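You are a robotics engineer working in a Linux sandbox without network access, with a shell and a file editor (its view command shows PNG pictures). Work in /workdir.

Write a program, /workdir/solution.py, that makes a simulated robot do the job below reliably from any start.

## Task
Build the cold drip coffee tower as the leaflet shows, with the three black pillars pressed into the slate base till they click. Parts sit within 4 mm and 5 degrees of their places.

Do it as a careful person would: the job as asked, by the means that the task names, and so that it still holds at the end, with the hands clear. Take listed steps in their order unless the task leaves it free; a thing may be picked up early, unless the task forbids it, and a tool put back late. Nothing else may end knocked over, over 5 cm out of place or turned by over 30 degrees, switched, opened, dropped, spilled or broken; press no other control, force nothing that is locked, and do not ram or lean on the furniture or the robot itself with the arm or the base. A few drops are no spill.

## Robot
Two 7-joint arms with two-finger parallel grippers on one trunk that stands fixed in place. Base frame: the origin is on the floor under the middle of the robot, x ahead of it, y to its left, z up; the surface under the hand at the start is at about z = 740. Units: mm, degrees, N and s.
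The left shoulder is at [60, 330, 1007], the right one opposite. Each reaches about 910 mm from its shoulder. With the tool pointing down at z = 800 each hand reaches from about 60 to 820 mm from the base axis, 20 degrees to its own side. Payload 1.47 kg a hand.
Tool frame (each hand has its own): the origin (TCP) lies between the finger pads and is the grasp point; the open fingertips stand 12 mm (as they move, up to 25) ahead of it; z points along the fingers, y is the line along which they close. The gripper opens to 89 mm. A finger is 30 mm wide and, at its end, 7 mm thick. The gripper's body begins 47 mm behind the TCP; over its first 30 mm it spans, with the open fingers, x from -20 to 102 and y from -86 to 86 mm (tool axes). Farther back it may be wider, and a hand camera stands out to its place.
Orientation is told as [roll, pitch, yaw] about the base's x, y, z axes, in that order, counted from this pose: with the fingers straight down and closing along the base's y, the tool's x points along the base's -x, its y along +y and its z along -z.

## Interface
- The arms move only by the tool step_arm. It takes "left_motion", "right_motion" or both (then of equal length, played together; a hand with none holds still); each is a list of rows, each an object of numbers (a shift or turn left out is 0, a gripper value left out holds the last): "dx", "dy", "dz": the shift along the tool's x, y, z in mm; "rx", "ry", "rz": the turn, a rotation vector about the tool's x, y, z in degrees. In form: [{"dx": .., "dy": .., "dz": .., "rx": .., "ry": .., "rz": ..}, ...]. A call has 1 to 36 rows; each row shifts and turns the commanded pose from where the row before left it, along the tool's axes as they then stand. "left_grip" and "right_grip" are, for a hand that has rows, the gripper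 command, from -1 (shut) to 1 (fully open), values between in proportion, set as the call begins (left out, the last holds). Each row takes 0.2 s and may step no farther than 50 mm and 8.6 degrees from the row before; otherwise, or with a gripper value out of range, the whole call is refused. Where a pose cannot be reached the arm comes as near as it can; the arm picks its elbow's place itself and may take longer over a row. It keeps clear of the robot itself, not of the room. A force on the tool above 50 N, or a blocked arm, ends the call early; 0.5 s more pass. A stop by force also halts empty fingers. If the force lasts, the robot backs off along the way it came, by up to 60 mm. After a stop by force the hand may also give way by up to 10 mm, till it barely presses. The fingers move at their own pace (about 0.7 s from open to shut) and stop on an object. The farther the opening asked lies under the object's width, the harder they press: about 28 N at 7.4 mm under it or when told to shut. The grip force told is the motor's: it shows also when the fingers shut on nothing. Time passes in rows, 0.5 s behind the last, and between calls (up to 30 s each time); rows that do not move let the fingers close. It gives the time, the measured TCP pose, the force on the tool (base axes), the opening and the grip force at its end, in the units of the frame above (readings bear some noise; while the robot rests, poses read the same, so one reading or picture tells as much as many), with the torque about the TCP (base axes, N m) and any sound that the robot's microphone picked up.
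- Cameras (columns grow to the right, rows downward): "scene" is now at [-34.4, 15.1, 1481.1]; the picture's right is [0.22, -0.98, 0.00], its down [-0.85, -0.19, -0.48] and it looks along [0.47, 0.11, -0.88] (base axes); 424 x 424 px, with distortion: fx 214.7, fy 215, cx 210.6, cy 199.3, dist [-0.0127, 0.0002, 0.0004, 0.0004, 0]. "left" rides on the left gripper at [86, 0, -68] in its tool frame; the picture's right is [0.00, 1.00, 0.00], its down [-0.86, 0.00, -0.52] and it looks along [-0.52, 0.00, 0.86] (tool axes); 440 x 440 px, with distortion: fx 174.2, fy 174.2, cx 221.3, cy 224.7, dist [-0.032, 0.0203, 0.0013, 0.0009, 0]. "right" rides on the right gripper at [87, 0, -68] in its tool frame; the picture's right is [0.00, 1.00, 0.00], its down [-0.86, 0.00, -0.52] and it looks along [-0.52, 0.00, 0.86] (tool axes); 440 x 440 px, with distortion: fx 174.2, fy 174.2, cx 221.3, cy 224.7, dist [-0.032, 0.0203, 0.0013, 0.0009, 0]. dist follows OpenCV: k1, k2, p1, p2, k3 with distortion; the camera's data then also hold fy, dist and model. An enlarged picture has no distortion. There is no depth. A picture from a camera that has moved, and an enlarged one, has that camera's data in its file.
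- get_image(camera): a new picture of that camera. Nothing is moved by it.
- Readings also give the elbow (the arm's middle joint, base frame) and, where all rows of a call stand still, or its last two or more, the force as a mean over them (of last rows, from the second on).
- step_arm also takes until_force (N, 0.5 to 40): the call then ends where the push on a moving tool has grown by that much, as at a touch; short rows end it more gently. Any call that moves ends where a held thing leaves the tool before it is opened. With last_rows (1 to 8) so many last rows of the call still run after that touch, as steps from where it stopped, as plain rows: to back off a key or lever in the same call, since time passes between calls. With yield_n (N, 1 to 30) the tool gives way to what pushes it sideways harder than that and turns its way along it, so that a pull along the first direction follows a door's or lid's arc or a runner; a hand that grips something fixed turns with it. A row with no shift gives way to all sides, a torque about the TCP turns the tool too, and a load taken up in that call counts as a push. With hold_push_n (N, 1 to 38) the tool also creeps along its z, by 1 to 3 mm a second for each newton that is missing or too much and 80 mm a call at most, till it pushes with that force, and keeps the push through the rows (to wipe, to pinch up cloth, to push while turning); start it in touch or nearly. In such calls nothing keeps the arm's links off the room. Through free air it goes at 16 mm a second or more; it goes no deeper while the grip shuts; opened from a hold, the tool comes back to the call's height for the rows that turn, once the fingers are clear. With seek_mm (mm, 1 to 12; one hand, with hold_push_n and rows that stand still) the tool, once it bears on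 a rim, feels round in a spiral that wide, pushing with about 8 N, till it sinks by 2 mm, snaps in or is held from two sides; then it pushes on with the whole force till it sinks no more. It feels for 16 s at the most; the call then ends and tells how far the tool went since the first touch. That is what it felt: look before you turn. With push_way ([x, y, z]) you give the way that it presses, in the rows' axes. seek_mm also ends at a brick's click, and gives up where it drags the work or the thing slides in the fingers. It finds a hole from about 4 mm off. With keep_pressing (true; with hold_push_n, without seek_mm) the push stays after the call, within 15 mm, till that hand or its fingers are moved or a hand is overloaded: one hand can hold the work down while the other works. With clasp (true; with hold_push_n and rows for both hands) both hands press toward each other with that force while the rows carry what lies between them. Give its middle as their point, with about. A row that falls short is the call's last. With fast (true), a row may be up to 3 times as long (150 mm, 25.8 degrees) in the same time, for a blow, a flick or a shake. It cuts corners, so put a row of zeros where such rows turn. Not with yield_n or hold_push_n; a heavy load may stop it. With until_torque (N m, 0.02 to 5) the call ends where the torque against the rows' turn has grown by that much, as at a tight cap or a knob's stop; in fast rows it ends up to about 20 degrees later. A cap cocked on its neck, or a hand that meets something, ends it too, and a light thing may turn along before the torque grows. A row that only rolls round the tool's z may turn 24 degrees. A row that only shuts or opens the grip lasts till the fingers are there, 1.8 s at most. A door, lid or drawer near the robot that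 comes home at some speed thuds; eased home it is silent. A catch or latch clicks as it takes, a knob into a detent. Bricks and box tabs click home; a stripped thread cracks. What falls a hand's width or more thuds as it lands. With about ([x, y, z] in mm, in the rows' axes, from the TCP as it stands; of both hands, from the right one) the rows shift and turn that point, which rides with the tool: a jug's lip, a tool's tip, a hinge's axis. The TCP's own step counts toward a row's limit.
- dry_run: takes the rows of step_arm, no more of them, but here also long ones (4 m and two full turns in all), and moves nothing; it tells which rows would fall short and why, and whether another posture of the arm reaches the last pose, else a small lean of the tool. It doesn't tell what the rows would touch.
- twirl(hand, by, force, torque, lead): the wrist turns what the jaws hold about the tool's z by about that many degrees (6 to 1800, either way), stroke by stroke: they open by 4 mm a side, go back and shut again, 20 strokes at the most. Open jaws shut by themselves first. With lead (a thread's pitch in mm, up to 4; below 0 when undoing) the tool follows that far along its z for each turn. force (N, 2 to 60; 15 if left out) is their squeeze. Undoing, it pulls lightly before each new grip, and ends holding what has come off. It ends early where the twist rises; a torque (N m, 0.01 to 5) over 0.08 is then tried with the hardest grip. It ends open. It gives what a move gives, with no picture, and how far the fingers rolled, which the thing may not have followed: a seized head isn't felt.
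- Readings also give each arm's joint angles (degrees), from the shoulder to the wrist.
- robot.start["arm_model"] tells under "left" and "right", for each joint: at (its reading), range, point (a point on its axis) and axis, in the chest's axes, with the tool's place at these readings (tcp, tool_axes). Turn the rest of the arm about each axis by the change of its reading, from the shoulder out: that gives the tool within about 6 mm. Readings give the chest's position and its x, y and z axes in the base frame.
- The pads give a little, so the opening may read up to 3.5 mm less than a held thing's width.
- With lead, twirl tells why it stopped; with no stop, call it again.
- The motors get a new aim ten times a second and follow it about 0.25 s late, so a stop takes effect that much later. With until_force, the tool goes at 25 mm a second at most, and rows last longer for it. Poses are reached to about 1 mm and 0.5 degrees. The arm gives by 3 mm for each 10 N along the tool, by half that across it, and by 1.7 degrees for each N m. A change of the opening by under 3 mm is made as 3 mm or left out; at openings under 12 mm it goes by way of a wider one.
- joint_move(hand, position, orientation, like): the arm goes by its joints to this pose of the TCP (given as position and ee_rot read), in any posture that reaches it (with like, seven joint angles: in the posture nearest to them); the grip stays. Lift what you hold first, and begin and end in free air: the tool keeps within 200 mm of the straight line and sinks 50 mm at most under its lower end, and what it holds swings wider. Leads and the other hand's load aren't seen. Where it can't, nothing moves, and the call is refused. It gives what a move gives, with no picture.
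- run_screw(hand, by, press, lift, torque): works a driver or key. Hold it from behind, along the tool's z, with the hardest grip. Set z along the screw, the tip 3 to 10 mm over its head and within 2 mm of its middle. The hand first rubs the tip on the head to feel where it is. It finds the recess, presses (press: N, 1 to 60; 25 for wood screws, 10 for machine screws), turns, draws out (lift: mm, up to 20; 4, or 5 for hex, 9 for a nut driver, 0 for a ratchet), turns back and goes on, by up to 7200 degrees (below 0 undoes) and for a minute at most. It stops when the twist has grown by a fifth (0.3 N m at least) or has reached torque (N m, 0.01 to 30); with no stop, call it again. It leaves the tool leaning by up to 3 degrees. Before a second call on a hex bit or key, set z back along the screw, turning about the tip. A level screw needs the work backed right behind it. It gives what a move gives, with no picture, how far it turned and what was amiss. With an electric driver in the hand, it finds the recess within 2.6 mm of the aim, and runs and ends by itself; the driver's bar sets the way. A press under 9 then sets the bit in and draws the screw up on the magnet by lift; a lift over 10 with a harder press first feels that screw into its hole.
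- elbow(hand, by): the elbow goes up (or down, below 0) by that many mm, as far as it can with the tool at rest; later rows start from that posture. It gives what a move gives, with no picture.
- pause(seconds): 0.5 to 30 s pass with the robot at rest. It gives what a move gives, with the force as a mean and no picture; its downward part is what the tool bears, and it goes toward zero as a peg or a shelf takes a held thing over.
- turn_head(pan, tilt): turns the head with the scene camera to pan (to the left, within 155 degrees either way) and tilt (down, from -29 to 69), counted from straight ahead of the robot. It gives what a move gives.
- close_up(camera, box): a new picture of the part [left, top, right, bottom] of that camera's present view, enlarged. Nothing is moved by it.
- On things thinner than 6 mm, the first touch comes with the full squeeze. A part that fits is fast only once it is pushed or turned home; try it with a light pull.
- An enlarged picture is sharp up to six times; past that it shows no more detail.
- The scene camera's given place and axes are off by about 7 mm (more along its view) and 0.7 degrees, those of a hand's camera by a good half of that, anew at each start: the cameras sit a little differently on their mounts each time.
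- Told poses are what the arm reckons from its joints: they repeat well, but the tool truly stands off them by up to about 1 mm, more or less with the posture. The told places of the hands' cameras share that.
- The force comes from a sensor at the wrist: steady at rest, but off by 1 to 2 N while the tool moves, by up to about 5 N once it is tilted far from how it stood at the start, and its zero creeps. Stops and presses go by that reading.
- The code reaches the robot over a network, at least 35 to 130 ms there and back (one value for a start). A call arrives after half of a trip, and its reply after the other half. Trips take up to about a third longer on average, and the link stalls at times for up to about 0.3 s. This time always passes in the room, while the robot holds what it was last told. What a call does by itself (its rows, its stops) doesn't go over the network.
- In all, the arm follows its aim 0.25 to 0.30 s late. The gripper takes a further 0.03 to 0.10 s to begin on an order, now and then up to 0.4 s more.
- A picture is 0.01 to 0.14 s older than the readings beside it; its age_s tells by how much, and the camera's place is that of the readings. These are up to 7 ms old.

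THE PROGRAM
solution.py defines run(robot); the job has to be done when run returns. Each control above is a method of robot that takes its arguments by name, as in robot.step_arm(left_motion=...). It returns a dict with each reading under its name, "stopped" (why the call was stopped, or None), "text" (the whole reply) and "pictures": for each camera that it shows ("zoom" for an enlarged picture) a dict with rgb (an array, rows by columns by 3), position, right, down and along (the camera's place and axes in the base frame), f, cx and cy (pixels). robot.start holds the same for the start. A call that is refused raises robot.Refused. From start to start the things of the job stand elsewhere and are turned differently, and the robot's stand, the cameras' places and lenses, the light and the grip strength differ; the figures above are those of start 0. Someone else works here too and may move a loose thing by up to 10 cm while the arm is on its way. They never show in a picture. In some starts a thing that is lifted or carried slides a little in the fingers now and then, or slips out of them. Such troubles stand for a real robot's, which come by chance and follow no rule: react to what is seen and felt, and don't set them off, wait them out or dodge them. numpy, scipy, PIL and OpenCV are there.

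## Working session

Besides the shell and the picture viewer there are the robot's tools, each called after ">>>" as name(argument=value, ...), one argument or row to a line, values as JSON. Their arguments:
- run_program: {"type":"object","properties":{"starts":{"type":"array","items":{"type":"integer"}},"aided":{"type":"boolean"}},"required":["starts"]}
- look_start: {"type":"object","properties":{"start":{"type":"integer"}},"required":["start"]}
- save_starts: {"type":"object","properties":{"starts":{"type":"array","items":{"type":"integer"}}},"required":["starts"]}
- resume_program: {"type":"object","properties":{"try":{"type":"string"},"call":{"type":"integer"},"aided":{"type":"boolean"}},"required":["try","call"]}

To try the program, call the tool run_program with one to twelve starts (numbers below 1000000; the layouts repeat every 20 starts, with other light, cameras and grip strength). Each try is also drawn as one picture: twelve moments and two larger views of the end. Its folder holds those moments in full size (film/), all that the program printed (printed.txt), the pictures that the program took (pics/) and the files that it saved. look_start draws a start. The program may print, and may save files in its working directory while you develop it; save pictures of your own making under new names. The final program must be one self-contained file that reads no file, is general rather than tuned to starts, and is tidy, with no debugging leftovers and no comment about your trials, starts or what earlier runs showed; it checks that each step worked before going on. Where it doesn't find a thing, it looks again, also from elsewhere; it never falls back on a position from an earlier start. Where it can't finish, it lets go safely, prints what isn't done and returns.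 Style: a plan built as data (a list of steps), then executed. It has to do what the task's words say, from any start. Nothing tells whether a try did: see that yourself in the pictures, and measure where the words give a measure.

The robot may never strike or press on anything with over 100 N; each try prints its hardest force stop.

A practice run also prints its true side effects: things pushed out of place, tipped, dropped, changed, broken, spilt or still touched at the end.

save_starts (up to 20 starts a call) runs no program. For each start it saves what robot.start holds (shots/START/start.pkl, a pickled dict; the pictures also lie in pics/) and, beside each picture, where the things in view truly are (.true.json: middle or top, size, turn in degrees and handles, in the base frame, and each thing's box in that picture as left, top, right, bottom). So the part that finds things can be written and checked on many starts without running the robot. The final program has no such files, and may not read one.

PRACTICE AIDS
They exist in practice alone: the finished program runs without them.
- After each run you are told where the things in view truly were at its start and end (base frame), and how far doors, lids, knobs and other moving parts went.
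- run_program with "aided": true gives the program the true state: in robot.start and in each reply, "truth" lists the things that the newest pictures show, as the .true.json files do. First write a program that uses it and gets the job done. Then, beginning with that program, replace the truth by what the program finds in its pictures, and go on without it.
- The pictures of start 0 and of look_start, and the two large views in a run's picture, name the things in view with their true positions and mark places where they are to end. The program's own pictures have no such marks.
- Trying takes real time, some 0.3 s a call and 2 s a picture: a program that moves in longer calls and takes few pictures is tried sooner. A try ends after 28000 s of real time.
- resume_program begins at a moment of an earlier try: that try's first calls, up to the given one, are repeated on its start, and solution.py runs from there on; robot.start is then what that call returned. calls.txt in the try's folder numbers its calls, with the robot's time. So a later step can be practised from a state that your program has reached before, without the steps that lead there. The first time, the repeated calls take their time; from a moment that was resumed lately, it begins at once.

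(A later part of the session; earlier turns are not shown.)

```bash
cd /workdir && ls && ls src tools && wc -l src/*.py
```

```text
pics
runs
shots
solution.py
src
start0
tmp
tools
src:
a_head.py
b_shapes.py
c_arm.py
d_view.py
e_fit.py
f_scene.py
g_build.py
h_plan.py

tools:
__pycache__
brief.sh
build.py
callpics.py
data.py
devlib.py
events.py
judge.py
loaderr.py
mock.py
mont.py
press.py
rect.py
seeks.py
shares.py
shots.py
slides.py
sub.py
  112 src/a_head.py
  338 src/b_shapes.py
  190 src/c_arm.py
  112 src/d_view.py
  107 src/e_fit.py
  174 src/f_scene.py
  541 src/g_build.py
   46 src/h_plan.py
 1620 total
```

```bash
cd /workdir && cat src/g_build.py
```

```text
# ---------------------------------------------------------------- getting about

MARGIN = 18.0


class Mover:
    """Takes the hands about without touching anything, and to where their cameras see what is wanted."""

    def __init__(self, robot):
        self.arms = [Arm(robot, "left"), Arm(robot, "right")]
        self.scene = Scene()

    def other(self, arm):
        return self.arms[1 - self.arms.index(arm)]

    def arms_for(self, point):
        """Both arms, first the one on whose side of the base the point lies."""
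        return sorted(self.arms, key=lambda arm: arm.inward * (point[1] - self.scene.base.pose[1, 3]))

    def lifts(self, arm, poses):
        """How far each pose has to rise for the hand and its load to be clear of everything."""
        return lift_needed(apply(poses, arm.skin()), self.scene.besides(arm.load), MARGIN)

    def above(self, arm, pose):
        return raised(pose, self.lifts(arm, pose[None])[0])

    def travel(self, arm, goal):
        """Goes over whatever lies between, and ends as near over the goal as is clear."""
        goal = self.above(arm, goal)
        way = arm.straight_way(goal)
        heights = way[:, 2, 3] + self.lifts(arm, way)
        index = np.arange(len(way))
        slopes = np.linspace(-16, 16, 33)[:, None, None]
        way[:, 2, 3] = (heights + slopes * (index[:, None] - index)).max(2).min(0)
        if distance(way[0], arm.aim) > 3:
            arm.go(way[0], pace=15)
        arm.go(*way[1:], pace=22 if arm.load else 30)
        if distance(way[-1], goal) > 3:
            arm.go(goal, pace=15)

    def park(self, arm):
        """Takes an arm out of the other's way, over the near outer corner of the board on its side."""
        pose = arm.facing_out(self.scene.board_of(arm).point(340) - (140, arm.inward * 130, 0), 5)
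        if distance(arm.aim, pose) > 5:
            self.travel(arm, pose)
            if abs(arm.joints[2]) > 12:
                arm.swing_to(pose)

    def stand_off(self, arm, point, away, twist):
        """Takes the hand to where its camera has the point in the free part of its picture, if it can get there."""
        seen_at = apply(arm.camera.mount, away * unit(np.array([0, -0.25, 1])))
        poses = np.array([arm.facing_out(point, lean) @ turn(z=twist * arm.inward) @ shift(*-seen_at)
                          for lean in range(0, 50, 5)])
        poses[:, 2, 3] += self.lifts(arm, poses)
        rays = unit(point - apply(poses, arm.camera.mount[:3, 3]))
        costs = arm.postures(poses)[2] + 25 * length(rays[:, :2]) ** 2
        if np.isinf(costs.min()):
            return False
        self.park(self.other(arm))
        self.travel(arm, poses[costs.argmin()])
        return True

    def views(self, arm, point, outline, standpoints):
        """Pictures of what lies inside an outline, for each distance and twist of the hand."""
        return [arm.camera.look(outline) for away, twist in standpoints if self.stand_off(arm, point, away, twist)]

    def overview(self, ahead, inward):
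        """A wide picture from each hand, high over the table."""
        for arm in self.arms:
            arm.go(raised(arm.aim, max(TABLE + 370 - arm.aim[2, 3], 1)))
        for arm in self.arms[::-1]:
            arm.swing_to(arm.facing_out(arm.shoulder * (1, 1, 0) + (ahead, arm.inward * inward, TABLE + 370), 25))
        return [arm.camera.look_at(self.scene.table) for arm in self.arms]

    def survey(self, ahead, inward, twist):
        """Finds everything on the table, and how the cameras sit on the hands."""
        scene = self.scene
        scene.find_furniture(self.overview(ahead, inward))
        for arm in self.arms:
            self.park(arm)
        for arm in self.arms[::-1]:
            board, base = scene.board_of(arm), scene.base
            outline = apply(board.pose, BOARD.outline(60, 1, inset=-30)[0])
            kit = self.views(arm, board.point(30), outline, ((440, twist), (400, twist + 70)))
            outline = apply(base.pose, BASE.solids[0].outline(12, 1, inset=-15)[0])
            scene.calibrate(self.views(arm, base.point(24), outline, ((260, 100), (330, 0), (200, 0), (260, -100))))
            scene.find_kit(board, kit)

    def look_round(self):
        for standpoint in ((400, 0, 0), (320, 100, -40), (470, 60, 35)):
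            try:
                return self.survey(*standpoint)
            except Failure as failure:
                print(f"Looking again: {failure}.")
                trouble = failure
        raise trouble

    def scan(self, thing, centre, span, away, twist, hints=()):
        """Looks round a point from two sides for where a thing may be."""
        outline = centre + circle(0, span + max(thing.kind.radius, thing.kind.height / 2)).outline(0, 1)[0]
        views = self.views(self.arms_for(centre)[0], centre, outline, ((away, twist), (away - 30, twist + 80)))
        return self.scene.sightings(thing, views, centre, span, hints) if views else []

    def look_for(self, thing):
        """Looks round a thing's last place, then farther off, and each time closely where it seems to be."""
        last = np.array([*thing.middle[:2], TABLE + 30])
        for (x, y), twist in product(((0, 0), (0, 220), (0, -220), (180, 0), (-180, 0)), (-30, -80)):
            hints = [match.pose for match in self.scan(thing, last + (x, y, 0), 130, 380, twist)[:3]]
            places = [Thing(thing.kind, pose).middle for pose in hints]
            for place in places[:1] + [place for place in places[1:] if length(place - places[0]) > 40][:1]:
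                for match in self.scan(thing, place, 36, 240, twist, hints)[:1]:
                    if match.share > SURE and match.share + match.colour / 2 > 0.62:
                        thing.pose = match.pose
                        return self.scene.bring_to_rest(thing)
        raise Gone(f"the {thing.kind.name} is nowhere to be seen")


# ---------------------------------------------------------------- building

LEANS = (0, 12, 22, 32, 42)
SPINS = range(0, 360, 10)
SIDE_GRASPS = (*product((-120, -105, -90, -75, 90, 105, 120), (0, 12)), (-60, 15), (75, 15))
MAKESHIFTS = (*product((*range(-150, -59, 15), *range(60, 151, 15)), (14,)), (-90, 2), (90, 2))
SIDE_STEPS = ((0, 0), (1.8, 0), (-0.9, 1.6), (-0.9, -1.6))
PLAY = 0.7
MOST_FAILURES = 7


class Builder(Mover):
    """Carries out steps. `lost` holds the things that have to be looked for, `begun` the part last reached for."""

    def __init__(self, robot):
        super().__init__(robot)
        self.refused, self.chance = robot.Refused, np.random.default_rng(0)
        self.tower, self.lost, self.begun, self.failures = self.scene.tower, [], None, 0

    def carriers(self, step):
        return [self.tower[below] for below in step.onto] or [self.scene.base]

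    def seat(self, step):
        """The pose that the step's part is to have, from the places at which it meets its carriers.
        It uses some of the fit's play to come nearer to its spot on the base, so that errors do not add up."""
        points = np.array([apply(carrier.pose @ shift(z=step.depth), step.seat) for carrier in self.carriers(step)])
        pose = shift(*points.mean(0) - (0, 0, step.depth))
        if len(points) > 1:
            spots, found = np.array(PILLAR_SPOTS) @ (1, 1j), points[:, :2] @ (1, 1j)
            yaw = np.angle(np.vdot(spots - spots.mean(), found - found.mean()), deg=True)
            pose = pose @ turn(z=yaw) @ shift(-spots.mean().real, -spots.mean().imag)
        off = (apply(self.scene.base.pose, (*step.spot, 24)) - pose[:3, 3])[:2]
        return shift(*unit(off) * min(length(off) / 3, PLAY)) @ pose

    def misplacement(self, step, thing):
        """How far the part is from its seat at its foot, at its top, or at a pillar's hole."""
        points = [(0, 0, 0), (0, 0, thing.kind.height)] if thing.kind.round else [(*spot, 0) for spot in PILLAR_SPOTS]
        return length(apply(thing.pose, points) - apply(self.seat(step), points)).max()

    def confirm(self, arm, things):
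        """Measures the things from where the hand is; those that are not there count as lost."""
        missing = self.scene.measure(arm, things)
        if any(thing in self.tower.values() for thing in missing):
            self.lost.append(self.scene.base)
        fast = [thing for step, thing in self.tower.items() if step.click]
        self.lost += [thing for thing in missing if thing not in fast]
        if missing:
            raise Failure(f"the {missing[0].kind.name} is not where it was")

    # -- choosing a grasp

    def costs(self, arm, thing, poses, grasps, left_out=()):
        """How awkward it is to have the hand at the part, and to come down to it, for each pose and grasp.
        After failures chance plays a part, so that the same thing is not tried over and over."""
        tools, opening = poses @ grasps, jaw_opening(thing.kind, grasps[0])
        points, body = apply(tools, hand_skin(opening)), apply(tools @ inverse(grasps), thing.kind.skin)
        room = clearance(points, self.scene.besides(thing, *left_out), 20)
        hovers = tools.copy()
        both = np.concatenate([points, body - (0, 0, SLIDE)], 1)
        hovers[:, 2, 3] += np.maximum(lift_needed(both, self.scene.besides(thing), MARGIN), 60)
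        strain = np.maximum(arm.postures(tools)[2], arm.postures(hovers)[2])
        costs = strain + ((20 - room) / 5) ** 2 + self.failures * self.chance.random(len(tools))
        drift = np.abs(tools[:, 2, 1]) * (body[..., 2].max(1) - points[..., 2].min(1))
        between_fingers = drift < (opening - jaw_width(thing.kind, grasps[0])) / 2 - 3
        return np.where((room > 0) & between_fingers & (tools[:, 2, 2] < -0.6), costs, np.inf)

    def best_spin(self, arm, step, thing, grasp):
        """The cost of the easiest way that the part may be turned in its seat, and that turn."""
        turns = np.array([turn(z=spin) for spin in (SPINS if thing.kind.round else (0,))])
        costs = self.costs(arm, thing, self.seat(step) @ turns, grasp[None], self.carriers(step))
        return costs.min(), turns[costs.argmin()]

    def placing_cost(self, arm, step, thing, grasp):
        return self.best_spin(arm, step, thing, grasp)[0] + ((180 - tilt(grasp)) / 16) ** 2

    def grasps(self, arm, step, thing):
        """Ways to take the part, with their costs. One that has fallen over is taken from the side."""
        kind = thing.kind
        for lean, spins, higher in product(LEANS, [SPINS] if kind.round else [(0,), (180,)], (0, 0.28)):
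            grasps = np.array([grasp_pose(kind, spin, lean, higher * kind.overlap) for spin in spins])
            costs = self.costs(arm, thing, thing.pose, grasps) + 100 * higher
            if np.isfinite(costs.min()):
                yield costs.min() + self.placing_cost(arm, step, thing, grasps[costs.argmin()]), grasps[costs.argmin()]
        for lean, lower in SIDE_GRASPS if thing.fallen else ():
            cost, grasp = self.best_side_grasp(arm, thing, lean, max(kind.grip[2] - 23 - lower, 2), 14)
            yield cost + lower / 4, grasp

    def makeshifts(self, arm, step, thing):
        """Ways to get some hold of a fallen part: anywhere along its body, and if need be by the very fingertips."""
        if not thing.fallen:
            return
        body = [solid for solid in step.kind.solids if solid.radius > step.kind.radius - 1]
        heights = np.linspace(body[0].low + 4, body[-1].high - 4, 1 + int(body[-1].high - body[0].low) // 16)
        for (lean, reach), height in product(MAKESHIFTS, heights):
            cost, grasp = self.best_side_grasp(arm, thing, lean, height, reach)
            yield cost + (14 - reach) / 2 + abs(height - heights.mean()) / 10, grasp

    def best_side_grasp(self, arm, thing, lean, height, reach):
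        downward = bearing(-np.sign(lean) * thing.pose[2, :3])
        rolls = SPINS[::2] if is_upside_down(thing.pose) else range(-18, 19, 3)
        grasps = np.array([side_grasp(thing.kind, downward + roll, lean, height, reach) for roll in rolls])
        costs = self.costs(arm, thing, thing.pose, grasps) + 10 * (1 + (thing.pose @ grasps)[:, 2, 2])
        whim = 2 * self.failures * self.chance.random()
        return costs.min() + ((abs(lean) - 90) / 15) ** 2 + whim, grasps[costs.argmin()]

    def choose(self, step):
        """The part, arm and grasp with which the step is easiest. A part that has been begun with goes first."""
        loose = [part for part in self.scene.parts if part.kind is step.kind and part not in self.tower.values()]
        for ways in (self.grasps, self.makeshifts):
            options = []
            for thing in loose:
                for arm in self.arms_for(thing.middle):
                    found = [(cost + 100 * (thing is not self.begun), thing, arm, grasp)
                             for cost, grasp in ways(arm, step, thing) if np.isfinite(cost)]
                    options += found
                    if found:
                        break
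            if options:
                return min(options, key=lambda option: option[0])[1:]
        self.lost.append(loose[0])
        if loose[0].fallen:
            self.shove(loose[0])
        raise Failure(f"no hand can bring the {step.kind.name} to its place")

    # -- taking

    def hover(self, arm, thing, grasp, pose):
        opening = jaw_opening(thing.kind, grasp)
        if abs(arm.opening - opening) > 2:
            arm.grip(opening)
        self.travel(arm, pose)

    def close_on(self, arm, thing, grasp, start=None):
        """Goes to a part from a start, or else from straight above, and shuts the fingers."""
        tool, opening = thing.pose @ grasp, arm.opening
        arm.go(raised(tool, arm.gap(tool)) if start is None else start, pace=8)
        arm.go(tool, pace=5, until_force=6)
        arm.settle(tool, (0, 0, 15))
        off = inverse(arm.pose) @ tool
        arm.grip(0)
        if abs(arm.opening - jaw_width(thing.kind, grasp)) > 4:
            arm.grip(opening)
            raise Failure(f"the fingers missed the {thing.kind.name}")
        arm.load, arm.hold = thing, shift(off[0, 3], 0, off[2, 3]) @ inverse(grasp)
        arm.gripped, arm.source = arm.opening, arm.pose

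    def strokes(self, thing):
        """Ways on which shut fingers push a fallen part lengthwise, with their costs: the more room, the better."""
        others, skin = self.scene.besides(thing, self.scene.table), apply(thing.pose, thing.kind.skin)
        for end, veer, far in product((thing.point(0), thing.point(thing.kind.height)), (-10, 0, 10), (50, 70, 90)):
            frame = shift(*end[:2], thing.middle[2]) @ turn(z=bearing(thing.middle - end) + veer)
            way, body = frame @ [shift(x=along) for along in np.linspace(0, far, 7)], apply(inverse(frame), skin)
            pushed = apply(way, body)
            if clearance(pushed, others).min() < -4:
                continue
            gain = 2 * clearance(pushed[-1][:, None], others, 30).mean() + (way[-1] - frame)[0, 3] / 10
            for (aside, up), spin, roll in product(((0, -2), (-5, -2), (5, -2), (0, 4)), (0, 180), range(-48, 49, 8)):
                tip = shift(body[:, 0].min() - 20, aside, up) @ turn(x=roll) @ tool_turn(spin, 0)
                tools = way @ tip @ shift(z=-fingertip(0))
                room = clearance(apply(tools, hand_skin(0)), others, 8).min()
                if room > 0.5:
                    yield (8 - room) ** 2 / 3 + abs(aside) + up + abs(veer) / 3 - gain, tools

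    def shove(self, thing):
        """Pushes a fallen part out of a spot where the fingers cannot get round it."""
        options = [(cost + arm.postures(np.vstack([tools[::6], raised(tools[::6], 120)]))[2].max(), arm, tools)
                   for cost, tools in self.strokes(thing) for arm in self.arms]
        cost, arm, tools = min(options, key=lambda option: option[0], default=(np.inf, None, None))
        if np.isfinite(cost):
            self.park(self.other(arm))
            arm.grip(0)
            self.travel(arm, tools[0])
            arm.go(tools[0], pace=5, until_force=6)
            arm.move(tools[-1], pace=3, until_force=4)

    def draw_out(self, arm):
        """Takes the load outward till it is no longer under a part of the tower."""
        body, pose = apply(arm.hold, arm.load.kind.skin), arm.aim
        overhead = [part for part in self.tower.values() if part.pose[2, 3] > apply(pose, body)[:, 2].max()]
        outward = unit((arm.load.middle - self.scene.base.point(0)) * (1, 1, 0))
        while clearance(apply(pose[None], body), overhead)[0] < 8:
            pose = shift(*4 * outward) @ pose
        if distance(pose, arm.aim) > 0:
            arm.go(pose, pace=4, until_force=6)

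    def fetch(self, step):
        """Picks up a part for the step, and returns the arm that holds it."""
        thing, arm, grasp = self.choose(step)
        self.begun = thing
        self.park(self.other(arm))
        tops = [carrier.point(carrier.kind.height) for carrier in self.carriers(step)]
        if len(tops) > 1 and self.stand_off(arm, np.mean(tops, 0), 210, 0):
            self.confirm(arm, self.carriers(step))
        self.hover(arm, thing, grasp, raised(thing.pose @ grasp, 50))
        self.confirm(arm, [thing])
        self.scene.bring_to_rest(thing)
        try:
            self.close_on(arm, thing, grasp)
        except Failure:
            self.lost.append(thing)
            raise
        arm.go(raised(arm.aim, 28), pace=4, until_force=10)
        height = thing.middle[2]
        self.scene.measure_load(arm)
        if height - thing.middle[2] > 3 + thing.kind.overlap / 8:
            self.set_down(arm)
            raise Failure(f"the {thing.kind.name} has slid in the fingers")
        self.draw_out(arm)
        return arm

    def meeting(self, giver, step):
        """Where a hand best holds out its load, with the top toward the other hand, and that hand's grasp."""
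        taker, thing, given = self.other(giver), giver.load, inverse(giver.hold)
        lean = min(LEANS, key=lambda lean: self.placing_cost(taker, step, thing, grasp_pose(thing.kind, 0, lean)))
        grasps = np.array([grasp_pose(thing.kind, spin, lean) for spin in SPINS[::3]])
        room = np.minimum(room_between_hands(thing.kind, given, grasps), 8)
        slanted = np.array([shift(380, 0, TABLE + 350) @ turn(x=slant * taker.inward) for slant in range(20, 96, 15)])
        poses = turned(slanted, SPINS[::2])
        costs = np.where(room > 1, (8 - room) ** 2, np.inf)
        for arm, tools in ((giver, poses[:, None] @ given), (taker, poses[:, None] @ grasps)):
            strain = arm.postures(tools.reshape(-1, 4, 4))[2].reshape(len(poses), -1)
            costs = costs + np.where(tools[..., 1, 2] * arm.inward > 0.3, strain, np.inf)
        if np.isinf(costs.min()):
            self.lay_aside(giver)
            raise Failure(f"the {thing.kind.name} has to be taken another way")
        pose, grasp = np.unravel_index(costs.argmin(), costs.shape)
        return poses[pose] @ given, grasps[grasp]

    def hand_over(self, giver, step):
        """Passes a part that is held from the side to the other hand, which takes it from its top."""
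        taker, thing = self.other(giver), giver.load
        offer, grasp = self.meeting(giver, step)
        self.park(taker)
        self.travel(giver, shift(*offer[:3, 3]) @ tool_turn(heading_of(offer), 0))
        self.travel(giver, offer)
        self.scene.measure_load(giver)
        start = thing.pose @ raised(grasp, thing.kind.overlap + 20)
        self.hover(taker, thing, grasp, start)
        self.close_on(taker, thing, grasp, start)
        taker.source = taker.facing_out(raised(giver.source, thing.kind.grip[2])[:3, 3], 180 - tilt(grasp))
        giver.release()
        giver.go(giver.aim @ shift(z=-100), pace=10)
        return taker

    # -- placing

    def put(self, arm, step):
        """Carries the load to its seat, looks at both, and sets it in."""
        self.park(self.other(arm))
        cost, spin = self.best_spin(arm, step, arm.load, inverse(arm.hold))
        if np.isinf(cost):
            self.put_back(arm)
            raise Failure(f"the {step.name} cannot be brought to its place as it is held")

        def seated():
            return self.seat(step) @ spin @ inverse(arm.hold)

        aside = shift(*-50 * unit(seated()[:3, 0] * (1, 1, 0)))
        self.travel(arm, aside @ raised(seated(), step.depth + 30))
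        self.confirm(arm, self.carriers(step))
        self.scene.measure_load(arm)
        self.travel(arm, seated())
        for x, y in SIDE_STEPS:
            over = shift(x, y, step.depth + 3) @ seated()
            arm.go(over, pace=5, until_force=6)
            arm.settle(over, arm.foot)
            if (self.press_home if step.click else self.lower)(arm, seated()):
                return
            arm.go(raised(arm.aim, over[2, 3] + 3 - arm.aim[2, 3]), pace=4)
            self.scene.measure_load(arm)
        raise Failure(f"the {step.name} does not go into its place")

    def lower(self, arm, seated):
        """Goes down till the load bears, and leans on it a little. Tells whether it has gone in."""
        while True:
            arm.move(raised(arm.aim, -arm.gap(seated) - 4), pace=1.2, until_force=3.5)
            touch = arm.gap(seated)
            if touch > 2.5:
                arm.move(raised(arm.aim, -3), pace=1.5)
            if arm.gap(seated) <= 2.5 or arm.gap(seated) > touch - 1.5:
                return arm.gap(seated) <= 2.5

    def press_home(self, arm, seated):
        """Finds the hole under the load, and presses it in. Tells whether it has clicked."""
        arm.clicked, free = False, arm.force[2]
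        arm.move(raised(arm.aim, -arm.gap(seated)), pace=1.2, until_force=3.5)
        arm.push(seated, free + 8)
        if arm.gap(seated) > 9:
            arm.move(arm.pose, pace=6)
            arm.seek()
        if arm.gap(seated) < 9.5:
            arm.push(seated, free + 45)
        arm.move(raised(arm.pose, -1), pace=6)
        return arm.clicked

    def let_go(self, arm, carriers=()):
        """Opens the fingers, just high enough for them to clear the load's carriers, and backs off."""
        opened = hand_skin(jaw_opening(arm.load.kind, arm.hold))
        rise = lift_needed(apply(arm.pose[None], opened), carriers, 2)[0]
        thing, resting = arm.load, arm.load.pose
        if rise > 0:
            arm.go(raised(arm.aim, rise), pace=3)
        arm.release()
        thing.pose = resting
        arm.go(self.above(arm, raised(arm.aim, 30)), pace=6)

    def set_down(self, arm):
        """Lowers the load from over the place that it was taken from, and lets go."""
        arm.move(raised(arm.source, -30), pace=3, until_force=4)
        self.let_go(arm)

    def put_back(self, arm):
        self.travel(arm, arm.source)
        self.set_down(arm)

    def lay_aside(self, arm):
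        """Sets the load down as it lay, but on a spot with more room round it, well within the table's edge."""
        scene, thing, grasp = self.scene, arm.load, inverse(arm.hold)
        places = grid(shift(*scene.base.pose[:2, 3]), (200, 200), 25)
        places[:, 2, 3] = scene.ground(places[:, :3, 3], thing)
        places = places[(places[:, 2, 3] < TABLE + 10) & (places[:, 0, 3] > scene.board_of(arm).pose[0, 3] - 100)]
        lay = arm.source @ arm.hold
        skin = apply(lay, thing.kind.skin)
        poses = turned(places, SPINS[::3]) @ shift(*-skin.mean(0)[:2], -skin[:, 2].min()) @ lay
        crowding = sum(30 - 30 * clearance(apply(raised(poses, up), thing.kind.skin), scene.besides(thing), up) / up
                       for up in (15.0, 40.0, 100.0))
        best = np.argsort(crowding + arm.postures(poses @ grasp)[2])[:150]
        costs = crowding[best] + self.costs(arm, thing, poses[best], grasp[None])
        if np.isfinite(costs.min()):
            arm.source = poses[best[costs.argmin()]] @ grasp
        self.put_back(arm)
        self.lost.append(thing)

    def straighten(self, arm, step, pillar):
        """A pillar can click in askew; then it is taken again and set upright."""
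        grasp = inverse(arm.hold)
        for _ in range(3):
            self.confirm(arm, [self.scene.base])
            self.confirm(arm, [pillar])
            if self.misplacement(step, pillar) < 2:
                return
            self.close_on(arm, pillar, grasp)
            wanted = self.seat(step) @ turn(z=bearing(pillar.pose[:3, 0])) @ inverse(arm.hold)
            wanted = raised(wanted, arm.gap(wanted))
            arm.move(wanted, pace=1)
            arm.move(arm.correction(wanted), pace=1)
            self.let_go(arm)

    # -- one step after the other

    def carry_out(self, step):
        arm = next((arm for arm in self.arms if arm.load), None)
        if arm and arm.load.kind is not step.kind:
            return self.put_back(arm)
        arm = arm or self.fetch(step)
        if is_sideways(arm.hold):
            arm = self.hand_over(arm, step)
        thing = arm.load
        self.put(arm, step)
        if step.click:
            self.tower[step] = thing
        self.let_go(arm, self.carriers(step))
        if step.click:
            return self.straighten(arm, step, thing)
        self.confirm(arm, [thing])
        if self.misplacement(step, thing) > 4:
            raise Failure(f"the {step.name} does not sit right")
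        self.tower[step] = thing

    def back_off(self):
        """Lets go of the tower and takes the hands up. A load that has left the fingers counts as lost."""
        for arm in self.arms:
            arm.rest()
            if arm.load in self.tower.values():
                arm.release()
            elif arm.load and arm.opening < 5:
                self.lost.append(arm.load)
                arm.release()
            elif arm.load:
                self.scene.measure_load(arm)
            lift = self.lifts(arm, arm.aim[None])[0]
            if lift > 2:
                arm.go(raised(arm.aim, lift), pace=5, until_force=10)

    def find_lost(self):
        """Looks for the lost things. The tower goes with its base; a part that has left the tower is put in anew."""
        while self.lost:
            thing, before = self.lost[0], self.lost[0].pose
            self.look_for(thing)
            self.lost.pop(0)
            if thing is self.scene.base:
                for part in self.tower.values():
                    part.pose = thing.pose @ inverse(before) @ part.pose
            elif distance(thing.pose, before) > 10:
                for step in [step for step, part in self.tower.items() if part is thing]:
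                    del self.tower[step]

    def undone(self, plan):
        return [step for step in plan if step not in self.tower]

    def build(self, plan):
        """Carries out the first step that is not done, till none is left or one has failed too often."""
        most_done = 0
        while self.undone(plan):
            try:
                if self.failures:
                    self.back_off()
                    self.find_lost()
                self.carry_out(self.undone(plan)[0])
                if len(self.tower) > most_done:
                    most_done, self.failures = len(self.tower), 0
            except (Failure, self.refused) as failure:
                self.failures += 1
                if self.failures > MOST_FAILURES or isinstance(failure, Gone):
                    raise
                print(f"Trying again: {failure}.")

    def withdraw(self):
        """Sets down whatever is still held, and takes both hands away."""
        self.back_off()
        for arm in sorted(self.arms, key=lambda arm: not arm.load):
            if arm.load:
                self.put_back(arm)
            self.park(arm)
```

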